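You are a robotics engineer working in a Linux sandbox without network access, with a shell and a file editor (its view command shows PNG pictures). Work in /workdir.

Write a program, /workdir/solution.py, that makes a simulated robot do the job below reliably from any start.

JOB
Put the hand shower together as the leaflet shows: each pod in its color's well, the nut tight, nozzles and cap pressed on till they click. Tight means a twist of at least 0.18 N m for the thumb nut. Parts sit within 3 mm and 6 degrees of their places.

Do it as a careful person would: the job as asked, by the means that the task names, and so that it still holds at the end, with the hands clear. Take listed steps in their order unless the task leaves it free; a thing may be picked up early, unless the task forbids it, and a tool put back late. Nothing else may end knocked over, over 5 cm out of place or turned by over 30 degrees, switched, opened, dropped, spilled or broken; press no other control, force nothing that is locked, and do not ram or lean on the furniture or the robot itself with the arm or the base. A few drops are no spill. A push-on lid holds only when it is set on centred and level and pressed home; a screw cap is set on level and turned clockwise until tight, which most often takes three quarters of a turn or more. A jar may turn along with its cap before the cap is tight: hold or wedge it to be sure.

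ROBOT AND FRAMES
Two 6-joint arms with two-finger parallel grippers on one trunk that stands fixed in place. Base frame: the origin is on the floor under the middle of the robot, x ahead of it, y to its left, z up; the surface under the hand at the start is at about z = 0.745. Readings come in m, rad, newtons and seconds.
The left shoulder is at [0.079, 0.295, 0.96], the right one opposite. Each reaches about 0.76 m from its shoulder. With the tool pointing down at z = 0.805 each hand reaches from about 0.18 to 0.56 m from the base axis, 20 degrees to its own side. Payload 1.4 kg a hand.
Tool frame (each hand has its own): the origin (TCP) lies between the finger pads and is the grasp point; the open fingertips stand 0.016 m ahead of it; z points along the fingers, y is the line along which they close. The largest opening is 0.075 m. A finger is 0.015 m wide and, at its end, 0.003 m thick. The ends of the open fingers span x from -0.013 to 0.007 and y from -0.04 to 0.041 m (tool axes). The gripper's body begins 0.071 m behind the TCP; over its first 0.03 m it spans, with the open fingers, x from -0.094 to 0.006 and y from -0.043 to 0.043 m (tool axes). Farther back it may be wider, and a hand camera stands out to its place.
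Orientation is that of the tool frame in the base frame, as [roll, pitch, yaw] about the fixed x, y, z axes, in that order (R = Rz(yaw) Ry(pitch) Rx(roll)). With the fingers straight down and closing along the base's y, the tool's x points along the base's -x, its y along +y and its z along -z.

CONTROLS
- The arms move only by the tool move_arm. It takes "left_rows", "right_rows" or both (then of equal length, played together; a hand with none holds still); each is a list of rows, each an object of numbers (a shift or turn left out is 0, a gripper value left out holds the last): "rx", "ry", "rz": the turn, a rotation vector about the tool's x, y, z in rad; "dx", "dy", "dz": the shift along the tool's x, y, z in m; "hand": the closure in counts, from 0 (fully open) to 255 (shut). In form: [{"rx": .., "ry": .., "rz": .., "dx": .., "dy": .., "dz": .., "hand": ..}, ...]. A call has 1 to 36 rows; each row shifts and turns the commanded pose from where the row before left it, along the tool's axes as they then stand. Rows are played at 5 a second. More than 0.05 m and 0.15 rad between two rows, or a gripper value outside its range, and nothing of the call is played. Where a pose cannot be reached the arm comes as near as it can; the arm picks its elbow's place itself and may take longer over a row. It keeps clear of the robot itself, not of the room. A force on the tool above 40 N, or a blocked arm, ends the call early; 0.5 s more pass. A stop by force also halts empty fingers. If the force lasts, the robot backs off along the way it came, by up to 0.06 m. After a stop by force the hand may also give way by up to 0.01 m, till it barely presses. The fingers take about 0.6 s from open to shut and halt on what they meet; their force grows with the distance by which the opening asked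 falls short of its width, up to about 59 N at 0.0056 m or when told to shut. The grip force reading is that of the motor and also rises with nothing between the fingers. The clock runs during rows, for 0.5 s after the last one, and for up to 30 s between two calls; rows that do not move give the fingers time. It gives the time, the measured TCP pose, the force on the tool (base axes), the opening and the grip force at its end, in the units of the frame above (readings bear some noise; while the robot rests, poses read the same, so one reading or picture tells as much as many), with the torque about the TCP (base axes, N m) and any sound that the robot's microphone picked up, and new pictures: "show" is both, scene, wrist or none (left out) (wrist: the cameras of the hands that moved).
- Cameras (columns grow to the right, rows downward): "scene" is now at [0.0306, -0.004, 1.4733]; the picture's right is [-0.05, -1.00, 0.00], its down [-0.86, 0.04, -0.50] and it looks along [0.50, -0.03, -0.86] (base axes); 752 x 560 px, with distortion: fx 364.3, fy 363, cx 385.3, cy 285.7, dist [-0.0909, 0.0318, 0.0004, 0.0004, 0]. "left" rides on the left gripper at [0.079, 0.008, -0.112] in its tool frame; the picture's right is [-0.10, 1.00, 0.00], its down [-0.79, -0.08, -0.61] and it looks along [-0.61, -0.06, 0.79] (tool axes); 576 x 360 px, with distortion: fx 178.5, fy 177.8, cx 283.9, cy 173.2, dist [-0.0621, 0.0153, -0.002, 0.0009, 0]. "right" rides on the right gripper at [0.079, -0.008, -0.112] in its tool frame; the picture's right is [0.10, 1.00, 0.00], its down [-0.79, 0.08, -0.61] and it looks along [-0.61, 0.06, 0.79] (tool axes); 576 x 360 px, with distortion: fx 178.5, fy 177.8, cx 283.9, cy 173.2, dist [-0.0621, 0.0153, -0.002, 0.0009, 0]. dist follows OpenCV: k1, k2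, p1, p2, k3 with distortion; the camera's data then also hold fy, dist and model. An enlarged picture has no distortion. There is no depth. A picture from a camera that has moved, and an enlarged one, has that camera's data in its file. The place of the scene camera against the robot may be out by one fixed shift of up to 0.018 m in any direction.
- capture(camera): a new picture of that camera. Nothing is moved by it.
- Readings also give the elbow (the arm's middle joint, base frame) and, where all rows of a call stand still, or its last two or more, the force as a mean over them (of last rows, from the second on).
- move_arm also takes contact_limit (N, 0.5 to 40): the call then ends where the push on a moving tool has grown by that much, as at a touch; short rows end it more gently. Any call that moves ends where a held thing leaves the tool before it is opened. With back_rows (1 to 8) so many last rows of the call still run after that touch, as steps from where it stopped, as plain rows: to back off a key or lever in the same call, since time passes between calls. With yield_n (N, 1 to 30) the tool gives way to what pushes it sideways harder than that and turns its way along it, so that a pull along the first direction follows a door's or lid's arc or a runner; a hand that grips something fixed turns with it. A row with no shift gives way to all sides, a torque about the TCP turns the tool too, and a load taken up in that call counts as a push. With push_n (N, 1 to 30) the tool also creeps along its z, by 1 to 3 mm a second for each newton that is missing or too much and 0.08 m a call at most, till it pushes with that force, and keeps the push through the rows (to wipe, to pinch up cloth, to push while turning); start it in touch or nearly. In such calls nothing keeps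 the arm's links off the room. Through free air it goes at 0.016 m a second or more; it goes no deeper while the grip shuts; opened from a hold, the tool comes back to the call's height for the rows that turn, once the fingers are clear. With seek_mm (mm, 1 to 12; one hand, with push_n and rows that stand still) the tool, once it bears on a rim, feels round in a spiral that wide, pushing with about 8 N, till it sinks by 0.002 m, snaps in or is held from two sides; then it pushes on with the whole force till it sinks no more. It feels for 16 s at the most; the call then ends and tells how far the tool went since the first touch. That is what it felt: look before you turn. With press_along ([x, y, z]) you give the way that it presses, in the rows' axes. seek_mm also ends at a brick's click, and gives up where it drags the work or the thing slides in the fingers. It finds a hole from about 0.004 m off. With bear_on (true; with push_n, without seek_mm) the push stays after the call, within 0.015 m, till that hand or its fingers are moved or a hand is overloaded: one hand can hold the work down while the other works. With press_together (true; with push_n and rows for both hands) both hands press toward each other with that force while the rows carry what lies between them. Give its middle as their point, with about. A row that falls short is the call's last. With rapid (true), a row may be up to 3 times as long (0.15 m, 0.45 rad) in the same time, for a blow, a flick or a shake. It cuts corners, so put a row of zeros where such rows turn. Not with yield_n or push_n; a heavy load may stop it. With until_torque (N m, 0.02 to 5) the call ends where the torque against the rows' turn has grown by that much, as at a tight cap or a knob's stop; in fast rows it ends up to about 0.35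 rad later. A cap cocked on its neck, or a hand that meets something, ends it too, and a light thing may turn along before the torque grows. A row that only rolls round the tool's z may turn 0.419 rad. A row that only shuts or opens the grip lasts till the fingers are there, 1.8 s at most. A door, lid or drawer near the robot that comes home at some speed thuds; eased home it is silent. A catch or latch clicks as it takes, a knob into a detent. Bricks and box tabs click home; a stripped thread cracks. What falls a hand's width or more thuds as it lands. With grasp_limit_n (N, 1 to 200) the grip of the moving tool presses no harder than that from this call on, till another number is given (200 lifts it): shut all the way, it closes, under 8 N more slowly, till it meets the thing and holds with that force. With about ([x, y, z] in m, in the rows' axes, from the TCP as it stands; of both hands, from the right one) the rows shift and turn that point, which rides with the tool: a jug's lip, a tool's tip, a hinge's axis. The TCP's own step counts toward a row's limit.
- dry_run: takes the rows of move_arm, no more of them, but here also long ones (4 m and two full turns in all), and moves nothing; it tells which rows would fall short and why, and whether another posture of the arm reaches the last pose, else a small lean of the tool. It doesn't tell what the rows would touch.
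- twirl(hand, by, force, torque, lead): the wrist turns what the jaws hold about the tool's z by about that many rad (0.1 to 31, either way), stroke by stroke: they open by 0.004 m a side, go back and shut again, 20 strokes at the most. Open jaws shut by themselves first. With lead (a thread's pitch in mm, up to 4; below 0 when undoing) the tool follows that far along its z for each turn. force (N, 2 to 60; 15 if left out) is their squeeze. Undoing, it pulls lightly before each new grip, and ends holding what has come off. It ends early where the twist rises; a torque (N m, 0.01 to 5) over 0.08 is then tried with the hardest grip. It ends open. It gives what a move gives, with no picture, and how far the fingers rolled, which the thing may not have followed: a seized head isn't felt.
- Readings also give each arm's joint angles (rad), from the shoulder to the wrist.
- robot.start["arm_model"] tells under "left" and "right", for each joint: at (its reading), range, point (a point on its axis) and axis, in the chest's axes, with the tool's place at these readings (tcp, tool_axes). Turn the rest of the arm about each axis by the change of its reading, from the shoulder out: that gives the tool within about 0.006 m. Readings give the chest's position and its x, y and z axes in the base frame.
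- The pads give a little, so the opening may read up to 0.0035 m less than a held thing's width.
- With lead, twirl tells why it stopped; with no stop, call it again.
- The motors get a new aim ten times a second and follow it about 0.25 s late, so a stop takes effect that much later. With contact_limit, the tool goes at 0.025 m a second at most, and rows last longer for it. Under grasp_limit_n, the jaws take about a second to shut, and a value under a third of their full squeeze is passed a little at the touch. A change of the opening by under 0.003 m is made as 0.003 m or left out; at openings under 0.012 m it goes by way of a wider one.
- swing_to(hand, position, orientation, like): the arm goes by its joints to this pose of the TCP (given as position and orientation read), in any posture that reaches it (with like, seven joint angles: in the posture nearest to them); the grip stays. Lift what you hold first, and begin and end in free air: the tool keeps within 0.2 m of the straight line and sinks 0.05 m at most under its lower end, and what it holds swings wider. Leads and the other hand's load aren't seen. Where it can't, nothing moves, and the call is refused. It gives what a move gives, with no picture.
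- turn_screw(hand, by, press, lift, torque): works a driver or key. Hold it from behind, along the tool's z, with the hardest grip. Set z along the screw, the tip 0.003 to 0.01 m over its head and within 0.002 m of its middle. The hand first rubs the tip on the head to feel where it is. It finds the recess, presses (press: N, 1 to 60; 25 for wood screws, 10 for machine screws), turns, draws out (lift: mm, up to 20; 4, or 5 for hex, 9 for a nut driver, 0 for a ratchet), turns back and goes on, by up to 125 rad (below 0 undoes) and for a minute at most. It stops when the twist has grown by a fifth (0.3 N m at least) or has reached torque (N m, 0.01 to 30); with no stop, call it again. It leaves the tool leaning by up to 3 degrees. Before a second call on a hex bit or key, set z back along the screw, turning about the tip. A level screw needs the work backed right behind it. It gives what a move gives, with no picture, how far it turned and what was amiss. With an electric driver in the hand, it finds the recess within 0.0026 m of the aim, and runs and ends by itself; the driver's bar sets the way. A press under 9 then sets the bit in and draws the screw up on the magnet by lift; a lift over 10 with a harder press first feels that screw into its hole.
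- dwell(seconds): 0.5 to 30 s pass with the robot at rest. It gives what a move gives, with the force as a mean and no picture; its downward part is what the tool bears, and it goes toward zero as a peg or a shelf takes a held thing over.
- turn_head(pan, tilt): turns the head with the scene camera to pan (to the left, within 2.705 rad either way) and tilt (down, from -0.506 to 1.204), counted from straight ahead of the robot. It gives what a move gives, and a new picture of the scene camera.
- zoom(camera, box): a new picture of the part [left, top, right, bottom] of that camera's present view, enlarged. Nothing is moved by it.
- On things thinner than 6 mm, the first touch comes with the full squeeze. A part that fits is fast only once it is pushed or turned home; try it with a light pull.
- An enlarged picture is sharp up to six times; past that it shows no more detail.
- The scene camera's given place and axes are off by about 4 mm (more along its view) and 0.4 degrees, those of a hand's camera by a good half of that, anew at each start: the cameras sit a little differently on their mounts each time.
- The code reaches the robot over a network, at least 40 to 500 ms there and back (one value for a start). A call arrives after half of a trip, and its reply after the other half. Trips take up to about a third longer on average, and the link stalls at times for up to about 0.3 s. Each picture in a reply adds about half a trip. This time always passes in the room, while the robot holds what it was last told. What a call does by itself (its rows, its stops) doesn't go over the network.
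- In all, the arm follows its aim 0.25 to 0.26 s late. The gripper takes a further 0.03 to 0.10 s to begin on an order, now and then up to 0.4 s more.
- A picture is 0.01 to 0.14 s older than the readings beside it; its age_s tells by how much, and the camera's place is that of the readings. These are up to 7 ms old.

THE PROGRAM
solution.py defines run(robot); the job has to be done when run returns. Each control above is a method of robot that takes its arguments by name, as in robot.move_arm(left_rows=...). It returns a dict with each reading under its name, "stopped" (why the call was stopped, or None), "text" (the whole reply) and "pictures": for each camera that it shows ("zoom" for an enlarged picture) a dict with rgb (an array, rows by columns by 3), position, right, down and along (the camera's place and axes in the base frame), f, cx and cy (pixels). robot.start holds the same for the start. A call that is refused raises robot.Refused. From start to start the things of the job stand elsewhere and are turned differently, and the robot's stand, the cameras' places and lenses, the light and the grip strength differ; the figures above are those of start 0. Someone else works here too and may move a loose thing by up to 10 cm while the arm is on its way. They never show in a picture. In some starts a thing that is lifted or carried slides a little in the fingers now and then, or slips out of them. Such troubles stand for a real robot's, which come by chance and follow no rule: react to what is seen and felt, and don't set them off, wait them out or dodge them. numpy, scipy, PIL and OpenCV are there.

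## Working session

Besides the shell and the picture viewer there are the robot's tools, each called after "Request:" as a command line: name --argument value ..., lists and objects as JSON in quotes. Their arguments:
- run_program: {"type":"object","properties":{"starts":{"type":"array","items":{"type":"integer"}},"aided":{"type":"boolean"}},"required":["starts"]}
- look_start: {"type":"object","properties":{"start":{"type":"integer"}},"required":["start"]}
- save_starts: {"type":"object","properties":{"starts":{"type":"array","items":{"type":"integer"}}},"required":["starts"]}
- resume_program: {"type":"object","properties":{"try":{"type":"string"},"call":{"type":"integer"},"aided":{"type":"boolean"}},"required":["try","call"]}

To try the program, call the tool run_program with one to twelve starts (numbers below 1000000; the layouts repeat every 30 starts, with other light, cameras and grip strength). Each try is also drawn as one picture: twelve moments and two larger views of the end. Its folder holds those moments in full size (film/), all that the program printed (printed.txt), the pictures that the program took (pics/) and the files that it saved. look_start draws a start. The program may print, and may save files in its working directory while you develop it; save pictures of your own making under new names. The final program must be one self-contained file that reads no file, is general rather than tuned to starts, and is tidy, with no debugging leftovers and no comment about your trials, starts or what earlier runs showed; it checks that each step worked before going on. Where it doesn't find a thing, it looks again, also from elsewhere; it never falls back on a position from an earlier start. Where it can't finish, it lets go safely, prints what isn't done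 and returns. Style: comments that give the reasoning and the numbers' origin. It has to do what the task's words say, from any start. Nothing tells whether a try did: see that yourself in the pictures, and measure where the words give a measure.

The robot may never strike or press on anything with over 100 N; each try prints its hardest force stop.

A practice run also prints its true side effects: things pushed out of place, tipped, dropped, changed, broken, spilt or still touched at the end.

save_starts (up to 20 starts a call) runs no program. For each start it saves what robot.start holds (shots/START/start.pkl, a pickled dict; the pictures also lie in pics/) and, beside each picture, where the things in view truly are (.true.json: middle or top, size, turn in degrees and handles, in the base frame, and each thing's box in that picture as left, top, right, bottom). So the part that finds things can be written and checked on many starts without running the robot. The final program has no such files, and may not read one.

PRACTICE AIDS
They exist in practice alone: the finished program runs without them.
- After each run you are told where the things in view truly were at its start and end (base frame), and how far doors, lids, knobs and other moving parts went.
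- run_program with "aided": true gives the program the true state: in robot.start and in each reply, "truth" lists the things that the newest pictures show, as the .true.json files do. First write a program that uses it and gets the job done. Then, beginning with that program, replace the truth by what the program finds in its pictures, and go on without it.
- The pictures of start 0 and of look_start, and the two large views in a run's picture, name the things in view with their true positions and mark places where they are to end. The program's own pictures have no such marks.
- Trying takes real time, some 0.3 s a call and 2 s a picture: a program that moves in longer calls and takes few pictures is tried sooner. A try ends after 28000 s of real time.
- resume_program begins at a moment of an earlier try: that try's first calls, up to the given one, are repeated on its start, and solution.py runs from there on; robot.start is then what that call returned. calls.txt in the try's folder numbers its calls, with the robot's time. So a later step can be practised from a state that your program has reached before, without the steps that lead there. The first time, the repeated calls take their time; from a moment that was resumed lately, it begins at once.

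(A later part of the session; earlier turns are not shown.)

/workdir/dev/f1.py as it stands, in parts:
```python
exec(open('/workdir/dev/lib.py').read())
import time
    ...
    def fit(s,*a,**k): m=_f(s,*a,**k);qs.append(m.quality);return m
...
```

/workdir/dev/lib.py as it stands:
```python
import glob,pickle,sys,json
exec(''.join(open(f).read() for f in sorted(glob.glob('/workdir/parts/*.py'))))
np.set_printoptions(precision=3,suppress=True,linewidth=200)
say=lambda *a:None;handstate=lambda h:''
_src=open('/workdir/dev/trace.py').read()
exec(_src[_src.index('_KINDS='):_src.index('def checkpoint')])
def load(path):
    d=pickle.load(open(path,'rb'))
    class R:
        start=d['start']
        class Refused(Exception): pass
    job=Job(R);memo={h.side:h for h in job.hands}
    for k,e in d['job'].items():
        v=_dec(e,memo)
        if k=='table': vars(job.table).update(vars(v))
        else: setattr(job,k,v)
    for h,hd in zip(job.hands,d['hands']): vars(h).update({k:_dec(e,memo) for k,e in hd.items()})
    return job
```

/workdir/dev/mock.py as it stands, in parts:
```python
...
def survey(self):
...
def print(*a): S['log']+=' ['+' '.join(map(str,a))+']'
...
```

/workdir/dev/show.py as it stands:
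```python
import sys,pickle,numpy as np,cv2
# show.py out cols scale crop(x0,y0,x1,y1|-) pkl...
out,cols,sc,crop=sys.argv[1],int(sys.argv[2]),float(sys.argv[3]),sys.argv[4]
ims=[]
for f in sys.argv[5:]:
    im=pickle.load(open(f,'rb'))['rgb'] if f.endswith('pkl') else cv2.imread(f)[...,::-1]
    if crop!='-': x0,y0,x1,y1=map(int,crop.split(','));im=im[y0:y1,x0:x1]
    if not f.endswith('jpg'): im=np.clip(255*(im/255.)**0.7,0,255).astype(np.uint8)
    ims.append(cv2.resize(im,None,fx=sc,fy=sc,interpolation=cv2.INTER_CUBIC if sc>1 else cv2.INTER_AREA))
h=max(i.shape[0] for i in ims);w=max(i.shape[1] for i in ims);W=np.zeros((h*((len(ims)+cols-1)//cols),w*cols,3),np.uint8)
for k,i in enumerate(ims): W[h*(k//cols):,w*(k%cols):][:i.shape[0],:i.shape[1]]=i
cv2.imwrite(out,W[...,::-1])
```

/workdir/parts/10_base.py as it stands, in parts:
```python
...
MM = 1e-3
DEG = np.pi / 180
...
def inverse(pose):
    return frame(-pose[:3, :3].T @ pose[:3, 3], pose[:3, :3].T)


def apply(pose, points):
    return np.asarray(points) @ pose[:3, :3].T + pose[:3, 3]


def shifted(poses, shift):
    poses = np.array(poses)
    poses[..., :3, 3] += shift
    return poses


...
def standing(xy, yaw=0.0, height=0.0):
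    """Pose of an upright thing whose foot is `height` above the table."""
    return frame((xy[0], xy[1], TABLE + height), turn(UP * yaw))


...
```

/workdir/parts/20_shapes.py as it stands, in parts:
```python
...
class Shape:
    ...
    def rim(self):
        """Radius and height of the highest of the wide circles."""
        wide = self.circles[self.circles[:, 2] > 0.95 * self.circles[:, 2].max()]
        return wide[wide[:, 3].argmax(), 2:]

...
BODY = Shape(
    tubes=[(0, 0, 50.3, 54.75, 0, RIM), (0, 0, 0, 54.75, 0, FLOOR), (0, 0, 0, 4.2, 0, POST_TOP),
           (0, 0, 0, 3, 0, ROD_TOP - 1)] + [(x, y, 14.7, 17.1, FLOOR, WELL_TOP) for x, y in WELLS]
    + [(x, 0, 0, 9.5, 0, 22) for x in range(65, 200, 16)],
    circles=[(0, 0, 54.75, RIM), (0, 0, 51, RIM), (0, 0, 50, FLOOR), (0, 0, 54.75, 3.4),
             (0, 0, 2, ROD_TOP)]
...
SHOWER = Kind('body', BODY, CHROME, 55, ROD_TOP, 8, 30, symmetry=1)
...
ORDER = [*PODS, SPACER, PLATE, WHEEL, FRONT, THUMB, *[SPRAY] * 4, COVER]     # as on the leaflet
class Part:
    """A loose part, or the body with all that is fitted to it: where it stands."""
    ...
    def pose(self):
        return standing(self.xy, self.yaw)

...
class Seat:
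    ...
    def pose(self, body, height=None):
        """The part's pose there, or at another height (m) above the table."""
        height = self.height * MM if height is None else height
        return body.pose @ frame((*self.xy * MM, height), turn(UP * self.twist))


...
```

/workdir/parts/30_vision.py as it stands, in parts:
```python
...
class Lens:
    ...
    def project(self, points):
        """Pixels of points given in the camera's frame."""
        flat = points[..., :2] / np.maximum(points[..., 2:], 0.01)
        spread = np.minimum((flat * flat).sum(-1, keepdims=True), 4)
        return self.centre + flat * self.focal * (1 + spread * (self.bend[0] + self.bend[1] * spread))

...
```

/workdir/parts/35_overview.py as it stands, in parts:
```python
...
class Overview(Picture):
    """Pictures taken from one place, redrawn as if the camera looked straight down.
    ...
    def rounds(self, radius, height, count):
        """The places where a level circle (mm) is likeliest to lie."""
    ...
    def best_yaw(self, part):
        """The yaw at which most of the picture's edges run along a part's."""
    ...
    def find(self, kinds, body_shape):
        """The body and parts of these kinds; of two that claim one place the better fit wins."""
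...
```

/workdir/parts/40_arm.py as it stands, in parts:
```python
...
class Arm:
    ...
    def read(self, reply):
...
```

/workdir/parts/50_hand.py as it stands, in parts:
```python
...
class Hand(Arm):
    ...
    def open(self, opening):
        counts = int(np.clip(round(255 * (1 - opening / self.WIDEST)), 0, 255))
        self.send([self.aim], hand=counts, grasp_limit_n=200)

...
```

```bash
cd /workdir/runs && ls 025_start55/fit | grep view; ls 025_start59/fit | grep view; cd .. && ./py dev/show.py v/a.jpg 2 0.7 300,250,1100,800 runs/025_start55/fit/view085.jpg runs/025_start55/fit/view105.jpg runs/025_start59/fit/view1*.jpg; ./py dev/show.py v/b.jpg 2 1.3 - runs/025_start55/fit/074.jpg runs/025_start55/fit/109.jpg runs/025_start59/fit/099.jpg runs/025_start42/fit/092.jpg; sed -n '67,115p' runs/025_start42/log.txt | cut -c1-220
```

```text
view009.jpg
view026.jpg
view085.jpg
view095.jpg
view105.jpg
view120.jpg
view130.jpg
view140.jpg
view009.jpg
view110.jpg
view120.jpg
view130.jpg
view222.jpg
view232.jpg
view242.jpg
 73   130  PRINT far spreader plate 0.7376397860490702
 73   130  ferry spreader plate@[803.3 333.6] (left,right)
 73   130   drag spreader plate@[803.3 333.6]
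 73   130    approach left spreader plate@[803.3 333.6] [756.2 327.0  16.2]
 74   139     travel left to [704.4 324.7  51.2] tcp[704.4 320.3  44.5] F[ 0.9  0.0 -0.8] Mz -0.07 w 16.9
 76   140     measure spreader plate q0.84 n298 dx [ 0.4 -0.3  0.0 -0.6  0.3  5.0  1.4 -3.5  0.2] at [803.7 333.3] 0.0 err [ 5.8  0.2  0.5 -1.3 -1.1  1.7]
 78   144    move to [758.7 326.7  23.2] tcp[760.5 325.1  26.6] F[-2.8  0.1 -0.1] Mz -0.03 w 0.0
 79   144    measure spreader plate q0.81 n275 dx [ 0.1  0.2  0.0 -0.3 -0.7 -0.1 -0.1 -0.1 -0.1] at [803.8 333.5] 0.0 err [ 5.4 -0.5  0.4 -1.4 -1.2  1.7]
 80   148    move to [757.6 328.0  20.9] tcp[758.5 326.6  22.9] F[ 0.2  0.4 -0.3] Mz 0.02 w 0.0
 81   148    measure spreader plate q0.79 n266 dx [-0.2  1.2  0.0  0.2 -0.7 -0.2  0.0 -0.0 -0.1] at [803.6 334.7] 0.0 err [ 5.7 -1.2  0.2 -1.4 -1.2  1.6]
 82   151    move to [757.6 329.2  21.0] tcp[758.1 325.9  24.5] F[-0.7  0.1  0.9] Mz 0.01 w 0.0
 83   151    measure spreader plate q0.81 n271 dx [-0.1  0.4  0.0  0.1 -0.1 -0.1 -0.0  0.0 -0.0] at [803.4 335.1] 0.0 err [ 5.7 -1.3  0.1 -1.4 -1.2  1.6]
 84   154    move to [757.5 330.3  20.6] tcp[758.8 325.8  24.5] F[-2.4 -0.3  0.8] Mz 0.00 w 0.0
 85   154    measure spreader plate q0.81 n270 dx [ 0.0  0.1  0.0 -0.0 -0.0  0.2 -0.0 -0.0 -0.0] at [803.5 335.2] 0.0 err [ 5.7 -1.4  0.4 -1.4 -1.2  1.6]
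 86   157    move to [757.5 331.0  20.3] tcp[758.0 326.6  23.2] F[-0.5 -0.4  0.0] Mz 0.01 w 0.0
 87   157    measure spreader plate q0.80 n267 dx [ 0.1  0.2  0.0 -0.0 -0.0 -0.4  0.0 -0.0 -0.0] at [803.6 335.3] 0.0 err [ 5.7 -1.4 -0.0 -1.4 -1.2  1.6]
 88   159    dip 0.01009 [ 1.0  0.0 15.5] tcp[757.5 326.5  21.5] F[-3.0  0.4  1.4] Mz -0.03 w 0.0
 89   163    move to [687.6 323.3  21.5] tcp[682.8 323.8  11.6] F[ 5.3  1.1 -2.3] Mz -0.05 w 0.0
 91   165    move to [682.8 324.0  46.5] tcp[684.6 325.5  48.3] F[0.6 1.0 0.4] Mz 0.02 w 0.0
 92   165    measure spreader plate q0.15 n283 dx [10.2  8.5 -0.0 -2.9 -2.4 -7.4  1.1  0.2 -0.2] at [733.6 332.2] 0.0 err [ 5.7 -1.4 -0.0 -1.4 -1.2  1.6]
 92   165   !! drag Trouble('the spreader plate is not where it was')
 92   165  !! ferry Trouble('the spreader plate is not where it was')
 92   165  PRINT T the spreader plate is not where it was
 92   165  withdraw
 95   170   move to [684.6 325.9 121.8] tcp[685.1 324.9 121.9] F[0.3 0.8 0.2] Mz -0.03 w 10.0
 95   170  survey
103   177   find  14 spreader plate@[803.2 333.6] spacer ring@[575.7 229.0] rotor@[426.0 300.8] face plate@[ 631.5 -366.5] body@[411.7 -26.2] black pod@[476.8 410.4] orange pod@[441.8 159.1] cap@[ 596.0 -237.0] nozzle@[4
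103   177  PRINT far spreader plate 0.7382697514013639
103   177  ferry spreader plate@[803.2 333.6] (left,right)
103   177   drag spreader plate@[803.2 333.6]
103   177    approach left spreader plate@[803.2 333.6] [756.2 327.0  16.2]
105   195     travel left to [704.3 324.5  51.2] tcp[703.1 326.6  51.4] F[-2.7  0.2 -0.4] Mz 0.01 w 10.0
107   196     measure spreader plate q0.84 n297 dx [ 0.0 -1.9  0.0  0.0  1.0  0.6 -0.1 -0.1  0.3] at [803.2 331.7] 0.0 err [ 5.7 -0.4  0.6 -1.5 -1.4  1.8]
109   201    move to [758.1 325.0  23.2] tcp[759.1 324.9  26.6] F[0.0 0.7 0.6] Mz -0.04 w 0.0
110   201    measure spreader plate q0.81 n270 dx [ 0.2  0.4  0.0 -0.6 -1.7 -0.4  0.1  0.1 -0.1] at [803.4 332.1] 0.0 err [ 5.1 -2.1  0.2 -1.3 -1.2  1.8]
111   204    move to [757.8 325.5  20.9] tcp[757.9 324.5  22.4] F[-2.7  0.8  0.2] Mz 0.00 w 0.0
112   204    measure spreader plate q0.81 n268 dx [-0.2  0.9  0.0  0.1 -0.6  0.1 -0.0  0.0 -0.0] at [803.3 333.0] 0.0 err [ 5.2 -2.7  0.3 -1.4 -1.2  1.8]
113   207    move to [757.9 326.8  21.2] tcp[758.3 324.9  22.9] F[-4.9  0.0  0.8] Mz -0.03 w 0.0
114   207    measure spreader plate q0.81 n269 dx [ 0.2  1.0  0.0 -0.1 -0.4 -0.1 -0.0 -0.0 -0.0] at [803.4 334.0] 0.0 err [ 5.1 -3.1  0.2 -1.4 -1.2  1.7]
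115   210    move to [758.1 328.2  21.2] tcp[759.8 324.2  26.1] F[ 0.3 -0.3  0.4] Mz -0.02 w 0.0
116   210    measure spreader plate q0.81 n273 dx [-0.5  0.1  0.0  0.2 -0.0  0.1  0.0 -0.0 -0.0] at [802.9 334.2] 0.0 err [ 5.3 -3.2  0.2 -1.4 -1.2  1.7]
117   213    move to [757.2 329.1  20.6] tcp[757.6 326.2  23.3] F[-4.3  0.3  0.6] Mz 0.02 w 0.0
118   213    measure spreader plate q0.81 n267 dx [ 0.0  0.1  0.0 -0.0 -0.0  0.0 -0.0  0.0 -0.0] at [803.0 334.3] 0.0 err [ 5.3 -3.2  0.3 -1.4 -1.2  1.7]
119   215    dip 0.01077 [ 1.0  0.0 15.5] tcp[755.3 326.4  16.2] F[-4.2  0.1  1.7] Mz -0.04 w 0.0
120   219    move to [685.3 323.1  16.2] tcp[684.7 325.5  14.2] F[ 4.4  1.2 -0.1] Mz -0.04 w 0.0
122   221    move to [685.0 326.0  49.4] tcp[686.2 326.2  49.7] F[-0.8 -0.2 -0.5] Mz -0.03 w 0.0
123   221    measure spreader plate q0.84 n305 dx [ 0.8  2.4  0.0 -0.2 -0.6  0.5 -0.2 -0.1 -0.1] at [733.8 333.3] 0.0 err [ 5.1 -3.8  0.8 -1.5 -1.4  1.7]
123   221   take left spreader plate@[733.8 333.3] (-0.2063,0.8727,1)
123   221    approach left spreader plate@[733.8 333.3] [722.8 335.6  17.7]
```

View /workdir/v/a.jpg

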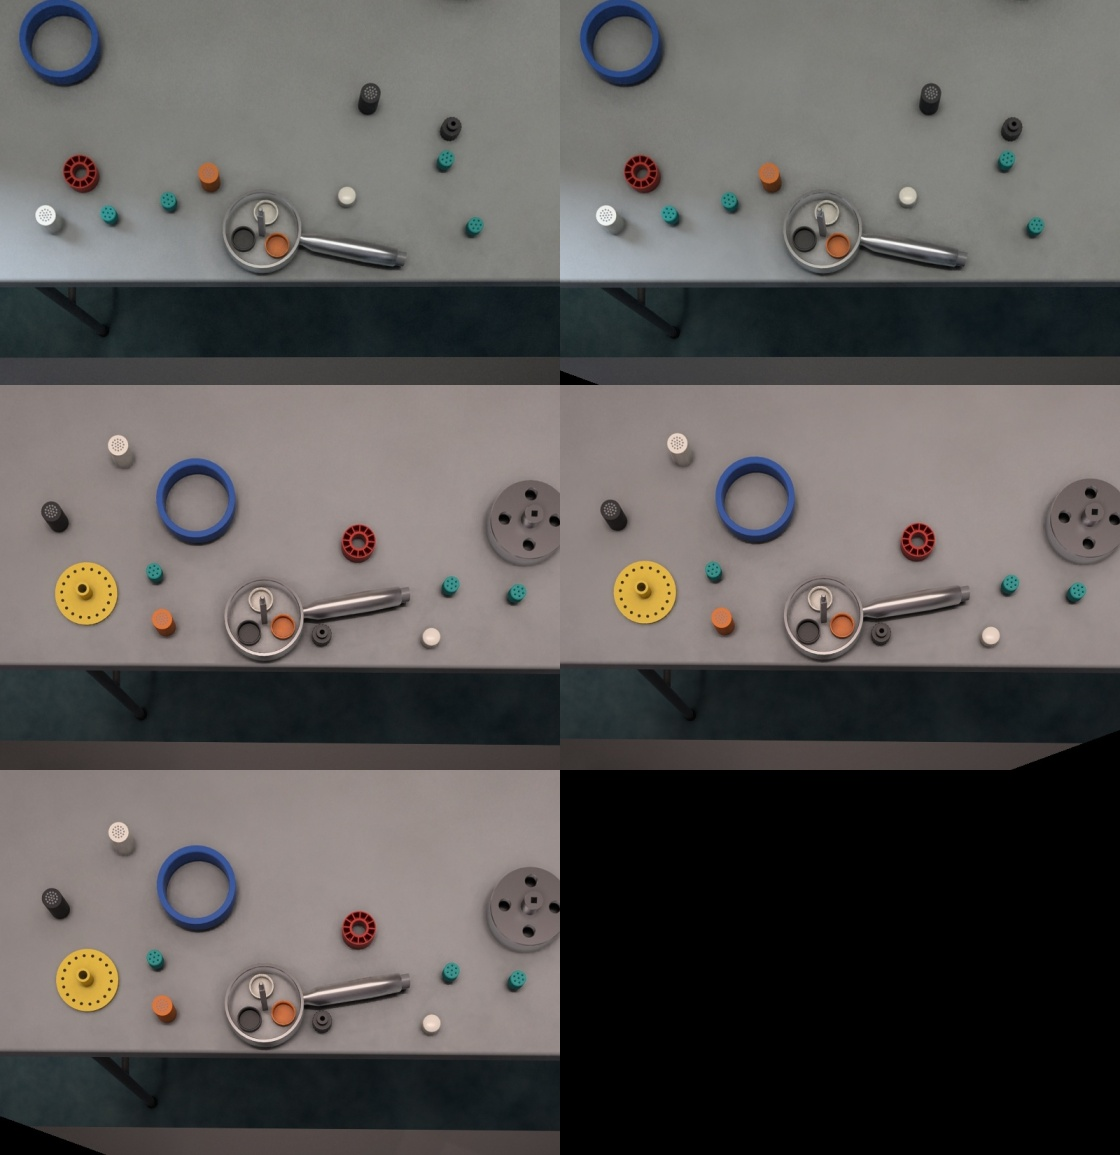

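View /workdir/v/b.jpg

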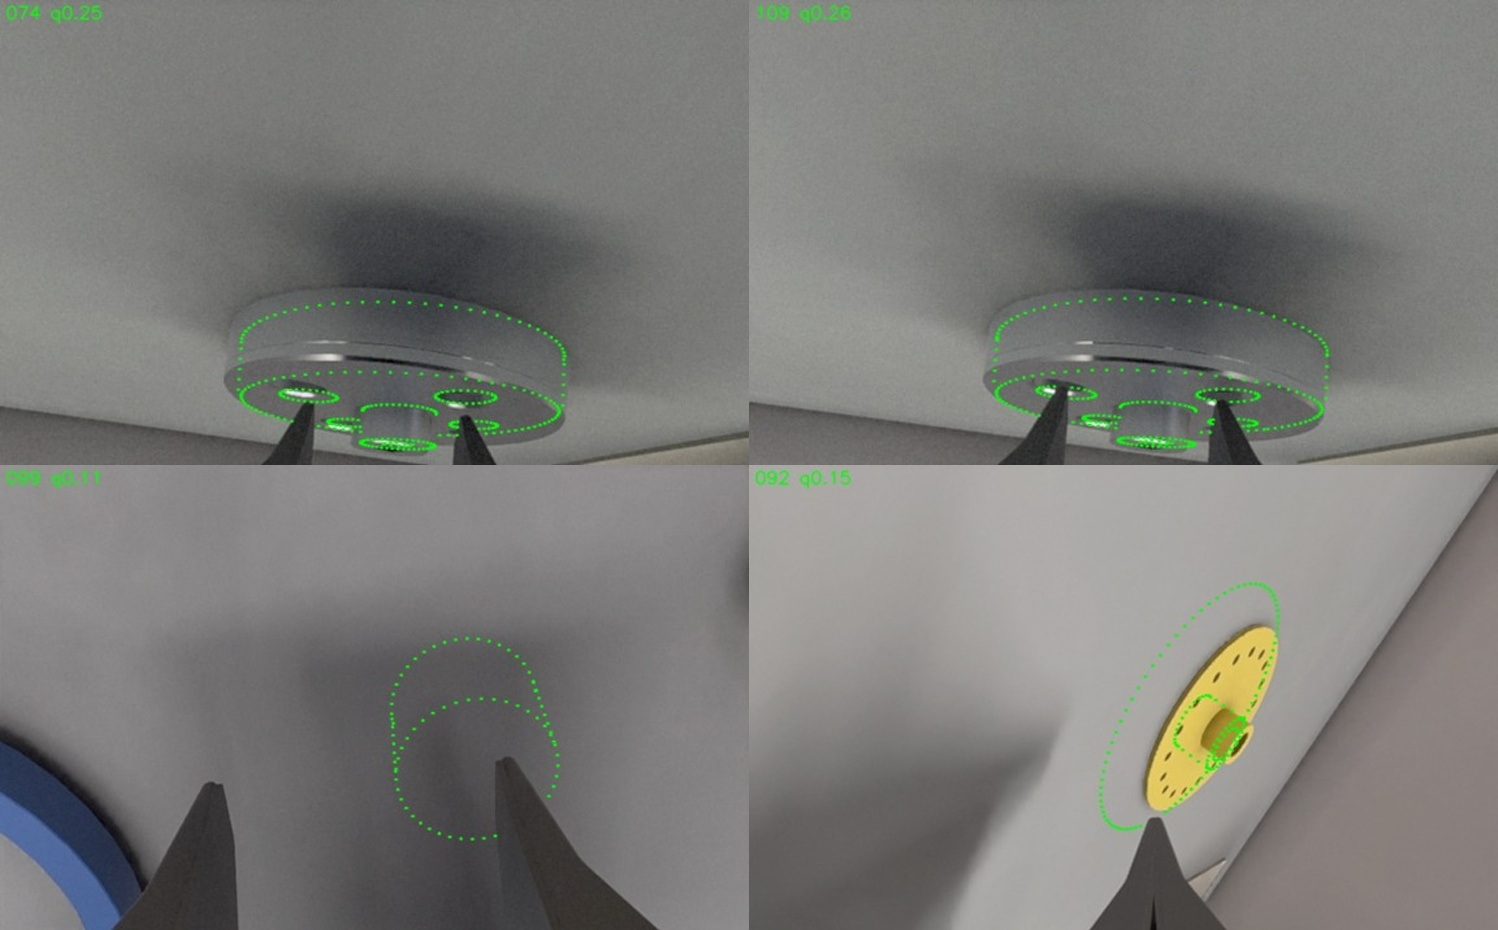

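```bash
cd /workdir && cat dev/f1.py; cat > dev/g1.py <<'EOF'
exec(open('/workdir/dev/lib.py').read())
for s in (42,59,55):
    d=pickle.load(open(f'/workdir/runs/025_start{s}/survey.pkl','rb'));ov=Overview(d['tiles'])
    cv2.imwrite(f'/workdir/v/ov{s}.jpg',ov.rgb[...,::-1].astype(np.uint8))
    print(s,[(t['name'][:12],np.round(np.array(t['centre'])*1e3).astype(int).tolist(),t['tilt']) for t in d['truth']])
    to=inverse(ov.pose)
    for xy in ov.rounds(*BODY.rim(),6):
        part=Part(SHOWER,xy);part.yaw=ov.best_yaw(part)
        def pose_of(x):
            return to@shifted(standing(part.xy+x[:2],part.yaw+x[2]),x[3]*(part.pose[:3,3]-ov.eye))
        m=ov.fit(BODY,pose_of,np.diag([1.5*MM,1.5*MM,2*DEG,0.012])**2,starts=1)
        print('  ',xy*1e3,part.yaw/DEG,m.quality,m.x*[1e3,1e3,1/DEG,100])
    print([(p.kind.name,np.round(p.xy*1e3).tolist()) for p in ov.find(ORDER,BODY)])
EOF
./py dev/g1.py; grep "PRINT\|measure\|shut\|move\|inch" runs/025_start59/log.txt | awk '$1>=200 && $1<=212' | cut -c1-220
```

```text
exec(open('/workdir/dev/lib.py').read())
import time
job=load('runs/024_start115/ck_74.pkl');h=job.hands[1]
def pic(d): return Picture(dict(rgb=d['rgb'],position=(0,0,0),right=(1,0,0),down=(0,1,0),along=(0,0,1),f=d['f'][0],fy=d['f'][1],cx=d['c'][0],cy=d['c'][1]))
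for n in (87,92,93,96,99):
    d=pickle.load(open('runs/024_start115/fit/%03d.pkl'%n,'rb'));r=d['rec'][0]['hand']
    h.width,h.mount,h.grip=r['width'],r['mount'],r['grip'];h.held=Part(PODS[1],(0,0));g=h.grip;t=time.time()
    qs=[];_f=Picture.fit
    def fit(s,*a,**k): m=_f(s,*a,**k);qs.append(m.quality);return m
    Picture.fit=fit
    ok=h.feel(pic(d),1.5*MM);Picture.fit=_f
    print(n,ok,np.array(qs).round(2),turn_vector(h.grip[:3,:3]@g[:3,:3].T)/DEG,h.grip[:3,3]*1e3,'%.1fs'%(time.time()-t))
42 [('hand shower ', [412, -105, 783], 0), ('white filter', [513, 399, 758], 180), ('black filter', [480, 398, 758], 0), ('orange filte', [635, 105, 758], 180), ('spacer ring', [569, 222, 754], 0), ('spreader pla', [411, 464, 754], 0), ('rotor', [421, 294, 752], 0), ('face plate', [623, -370, 760], 0), ('spray nozzle', [422, 92, 754], 0), ('spray nozzle', [574, -301, 756], 61), ('spray nozzle', [741, -45, 754], 0), ('spray nozzle', [406, 218, 754], 0), ('thumb nut', [528, -194, 754], 0), ('center cap', [544, -362, 752], 180), ('glass shade', [470, -645, 775], 0)]
   [573.496 227.974] 160.0 0.17856559514344872 [-3.165 -2.087  1.383  3.903]
   [411.489 -25.223] 272.5 0.6164216782752321 [ 0.205 -0.999  0.011 -0.767]
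   [563.795 223.123] 165.0 0.1700691625530055 [ 6.207  0.822 -0.716  1.007]
   [398.877 -24.253] 180.0 0.28164826222845823 [ 0.373 -0.417 -0.723  0.115]
   [ 627.821 -363.788] 239.99999999999997 0.23558222846517074 [-1.264  0.657 -0.896 -1.195]
   [ 614.24  -361.848] 5.0 0.17439380204177626 [ 3.454  0.723  0.424 -0.298]
[('spreader plate', [415.0, 471.0]), ('spacer ring', [576.0, 229.0]), ('rotor', [426.0, 301.0]), ('face plate', [632.0, -367.0]), ('body', [412.0, -26.0]), ('orange pod', [641.0, 111.0]), ('black pod', [485.0, 405.0]), ('cap', [554.0, -360.0]), ('nozzle', [428.0, 97.0]), ('thumb nut', [535.0, -190.0]), ('white pod', [517.0, 407.0]), ('nozzle', [412.0, 224.0]), ('nozzle', [751.0, -39.0]), ('nozzle', [579.0, -297.0])]
59 [('hand shower ', [371, -44, 783], 0), ('white filter', [589, 232, 758], 0), ('black filter', [448, 381, 759], 90), ('orange filte', [625, 172, 758], 180), ('spacer ring', [522, 125, 754], 0), ('spreader pla', [396, 283, 754], 0), ('rotor', [466, -103, 752], 0), ('face plate', [495, -339, 760], 0), ('spray nozzle', [529, 212, 754], 180), ('spray nozzle', [482, -218, 754], 0), ('spray nozzle', [443, -436, 754], 0), ('spray nozzle', [365, -386, 754], 0), ('thumb nut', [346, -46, 754], 0), ('center cap', [408, -264, 752], 180), ('glass shade', [420, -695, 775], 0)]
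   [524.02  117.382] 45.0 0.18667620220093703 [-2.006 -4.419  0.481  1.697]
   [513.349 115.442] 42.5 0.13555622079723728 [ 4.813 -4.559 -0.328  0.896]
   [350.372  25.223] 300.0 0.3085089461037599 [ 1.378 -2.08  -0.153 -2.765]
   [ 494.917 -346.326] 239.99999999999997 0.1970650020528595 [-1.837  1.339 -0.987 -1.772]
   [ 483.276 -333.715] 105.0 0.18401535729650093 [ 0.579 -0.657 -0.267 -0.083]
   [ 584.167 -636.386] 297.5 0.17110775008376727 [ 1.541  3.825  0.775 -0.69 ]
[('spreader plate', [401.0, 276.0]), ('spacer ring', [526.0, 118.0]), ('rotor', [469.0, -110.0]), ('face plate', [497.0, -349.0]), ('orange pod', [629.0, 163.0]), ('nozzle', [532.0, 203.0]), ('nozzle', [366.0, -396.0]), ('nozzle', [485.0, -227.0]), ('nozzle', [445.0, -447.0]), ('cap', [412.0, -273.0]), ('thumb nut', [349.0, -52.0]), ('white pod', [595.0, 224.0]), ('black pod', [337.0, 45.0])]
55 [('hand shower ', [346, -45, 783], 0), ('white filter', [391, 333, 759], 92), ('black filter', [399, -154, 759], 91), ('orange filte', [618, 158, 758], 0), ('spacer ring', [629, 311, 754], 0), ('spreader pla', [653, 465, 754], 0), ('rotor', [445, 284, 752], 0), ('face plate', [751, -256, 760], 0), ('spray nozzle', [380, 236, 754], 0), ('spray nozzle', [461, -231, 754], 0), ('spray nozzle', [405, 152, 756], 93), ('spray nozzle', [361, -271, 754], 0), ('thumb nut', [628, -287, 754], 0), ('center cap', [449, -75, 752], 0), ('glass shade', [420, -595, 775], 0)]
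   [628.783 307.521] 25.0 0.22981126000391142 [-0.3   -0.286 -0.484  0.47 ]
   [618.112 301.7  ] 250.00000000000003 0.19032127931347229 [-1.424 -0.954  0.267 -3.385]
   [354.245  29.103] 37.5 0.2933356513444617 [ 1.993  0.111 -1.618  2.265]
   [ 750.045 -256.105] 5.0 0.22058153126216862 [ 0.002  2.281  0.432 -2.047]
   [ 736.464 -247.375] 119.99999999999999 0.15629242444971733 [ 4.897 -0.355 -0.223  0.399]
   [ 417.302 -587.878] 265.0 0.1523712542103303 [-1.725 -3.217 -0.111 -0.792]
[('spreader plate', [655.0, 463.0]), ('spacer ring', [631.0, 309.0]), ('rotor', [448.0, 281.0]), ('face plate', [755.0, -258.0]), ('orange pod', [621.0, 156.0]), ('nozzle', [384.0, 234.0]), ('nozzle', [466.0, -233.0]), ('cap', [453.0, -77.0]), ('nozzle', [365.0, -274.0]), ('thumb nut', [632.0, -288.0]), ('nozzle', [405.0, 148.0]), ('black pod', [345.0, 52.0]), ('white pod', [385.0, 17.0])]
200   337   move to [330.2 -66.4  14.6] tcp[333.0 -62.9  27.5] F[ 0.2  0.2 -1.3] Mz 0.00 w 40.8
201   337   measure thumb nut q0.51 n176 dx [-0.2 -0.1 -0.0  0.2  0.1 -0.5 -0.1  0.1 -0.0] at [340.7 -59.3] 0.0 err [ 1.9 -6.3 -0.5 -0.9  0.2 -0.9]
202   340   move to [329.9 -66.7  14.6] tcp[332.5 -62.9  27.9] F[ 0.4  0.0 -0.4] Mz 0.00 w 40.8
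203   340   measure thumb nut q0.49 n175 dx [-0.2 -0.0  0.0  0.1  0.1 -0.1 -0.1  0.1 -0.0] at [340.5 -59.3] 0.0 err [ 2.1 -6.2 -0.6 -0.9  0.2 -0.9]
204   342   move to [329.7 -66.8  14.6] tcp[331.9 -62.9  27.4] F[ 0.0  1.0 -0.8] Mz 0.00 w 40.8
205   342   measure thumb nut q0.47 n176 dx [ 0.1  0.2  0.0  0.0 -0.0 -0.1 -0.0  0.0 -0.0] at [340.6 -59.1] 0.0 err [ 2.1 -6.2 -0.7 -1.0  0.2 -1.0]
206   345   move to [329.8 -66.7  14.6] tcp[333.1 -62.4  27.7] F[ 0.3  0.6 -0.7] Mz -0.02 w 40.8
207   345   measure thumb nut q0.51 n176 dx [ 0.0 -0.4  0.0  0.0  0.1  0.1 -0.0  0.0  0.0] at [340.6 -59.5] 0.0 err [ 2.1 -6.1 -0.6 -1.0  0.2 -0.9]
208   348   move to [329.7 -67.3  14.6] tcp[332.7 -62.8  28.3] F[-1.0 -0.1  0.4] Mz 0.00 w 40.8
209   348   measure thumb nut q0.50 n176 dx [ 0.2  0.0  0.0 -0.0  0.0 -0.0 -0.0  0.0  0.0] at [340.8 -59.5] 0.0 err [ 2.0 -6.1 -0.6 -1.0  0.3 -0.9]
210   350   shut tcp[333.3 -61.8  30.0] F[-0.3  0.2 -0.6] Mz 0.00 w 0.0
211   352   move to [333.3 -61.8  75.0] tcp[338.2 -55.2  94.5] foot[345.8 -50.7  64.8] lean 2.2 F[-0.3  0.2  0.7] Mz 0.03 w 0.0
211   352  PRINT T the thumb nut is not in the fingers
```

```bash
cd /workdir && cat > dev/g2.py <<'EOF'
exec(open('/workdir/dev/lib.py').read())
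ims=[]
for s in (42,59,55):
    d=pickle.load(open(f'/workdir/runs/025_start{s}/survey.pkl','rb'));ov=Overview(d['tiles'])
    for t in d['truth']:
        if t['size'][0]<0.035 and (t['tilt'] or s==42):
            u=ov.project(apply(inverse(ov.pose),np.array(t['centre']))).astype(int)
            im=ov.rgb[u[1]-40:u[1]+40,u[0]-40:u[0]+40]
            im=cv2.resize(np.clip(255*(im/255)**0.7,0,255).astype(np.uint8),None,fx=3,fy=3,interpolation=cv2.INTER_CUBIC)
            cv2.putText(im,'%d %s %d'%(s,t['name'][:9],t['tilt']),(2,14),0,0.5,(255,255,0),1);ims.append(im)
while len(ims)%6: ims.append(ims[0]*0)
cv2.imwrite('/workdir/v/a.jpg',np.vstack([np.hstack(ims[i:i+6]) for i in range(0,len(ims),6)])[...,::-1])
EOF
./py dev/g2.py; ls runs/025_start42/pics | tail -30 | head -20; ls runs/025_start42/pics | grep -v zoom | grep png
```

```text
264_zoom.json
264_zoom.png
268_zoom.json
268_zoom.png
272_right.json
272_right.png
275_zoom.json
275_zoom.png
278_zoom.json
278_zoom.png
281_zoom.json
281_zoom.png
285_zoom.json
285_zoom.png
289_right.json
289_right.png
292_scene.json
292_scene.png
293_zoom.json
293_zoom.png
000_left.png
000_right.png
000_scene.png
004_scene.png
120_scene.png
186_left.png
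198_left.png
213_left.png
228_left.png
240_left.png
256_right.png
272_right.png
289_right.png
292_scene.png
```

View /workdir/v/a.jpg

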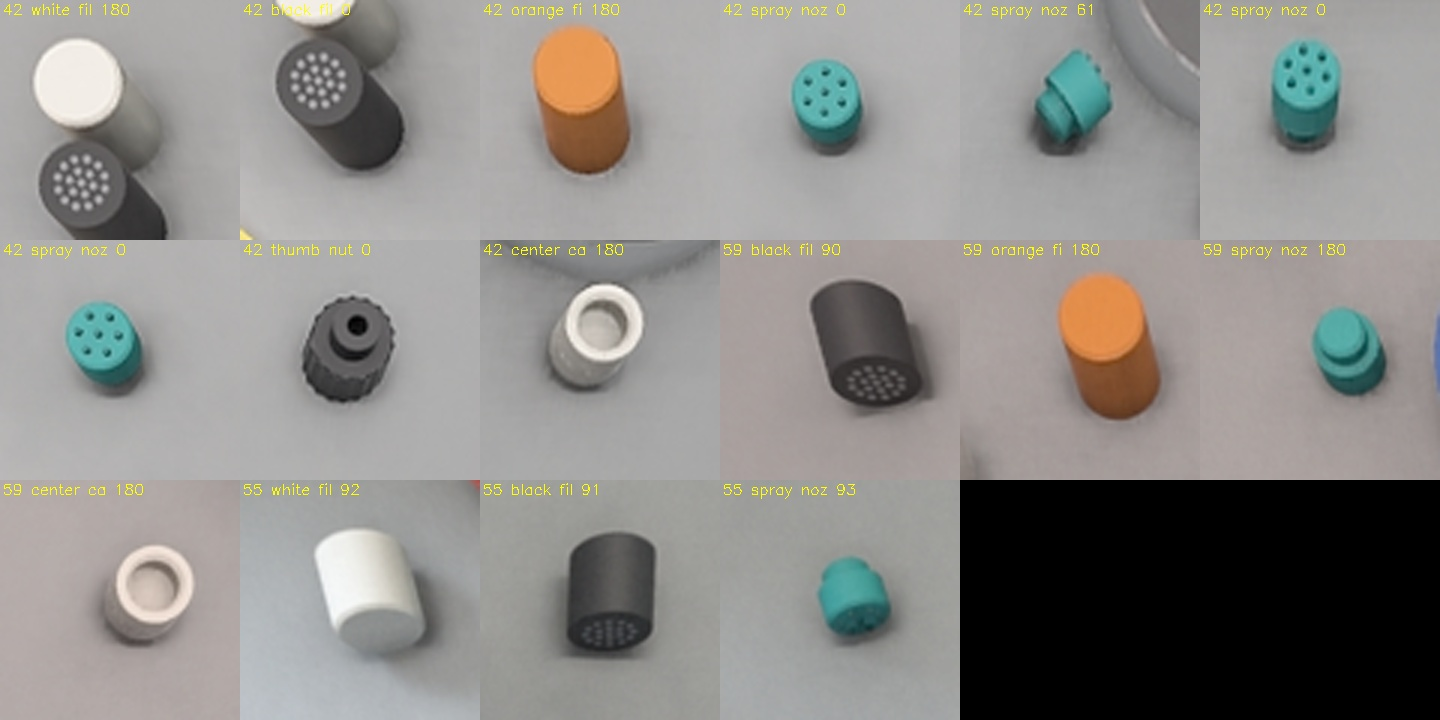

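```bash
cd /workdir && cat > dev/g3.py <<'EOF'
# index of approach pictures of small parts in earlier runs
import glob,re,pickle
out=[]
for f in sorted(glob.glob('/workdir/runs/02[2-5]_start*/log.txt')):
    L=open(f).read().splitlines();app=None
    for l in L:
        m=re.match(r'\s*(\d+)\s+\d+\s+approach (\w+) (.*)@',l)
        if m: app=m.group(3)
        m=re.match(r'\s*(\d+)\s+\d+\s+measure (.*) q([\d.]+) ',l)
        if m and app:
            out.append((f[:-7]+'fit/%03d.pkl'%int(m.group(1)),m.group(2),float(m.group(3))));app=None
pickle.dump(out,open('/workdir/dev/approaches.pkl','wb'))
import collections,numpy as np
d=collections.defaultdict(list)
for f,k,q in out: d[k].append(q)
for k,v in d.items(): print(k,len(v),np.sort(v)[:6],np.median(v))
sel=[]
for k in ('white pod','orange pod','cap','thumb nut'):
    fs=[f for f,kk,q in out if kk==k and q>0.3];sel+=fs[::max(1,len(fs)//4)][:4]
open('/tmp/sel','w').write(' '.join(sel))
EOF
./py dev/g3.py; ./py dev/show.py v/a.jpg 4 0.8 90,30,490,330 $(cat /tmp/sel)
```

```text
body 20 [0.21 0.5  0.51 0.56 0.59 0.59] 0.61
spreader plate 14 [0.7  0.77 0.78 0.79 0.8  0.8 ] 0.805
spacer ring 8 [0.53 0.55 0.55 0.57 0.57 0.58] 0.57
rotor 9 [0.07 0.74 0.75 0.76 0.76 0.76] 0.76
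face plate 15 [0.25 0.26 0.55 0.61 0.62 0.63] 0.63
orange pod 13 [0.63 0.81 0.82 0.82 0.83 0.84] 0.84
black pod 13 [0.52 0.62 0.68 0.7  0.74 0.75] 0.77
nozzle 57 [0.3  0.35 0.36 0.36 0.37 0.53] 0.87
cap 7 [0.49 0.56 0.68 0.68 0.71 0.77] 0.68
thumb nut 11 [0.43 0.5  0.53 0.55 0.56 0.56] 0.56
white pod 19 [0.11 0.12 0.22 0.53 0.63 0.7 ] 0.8
```

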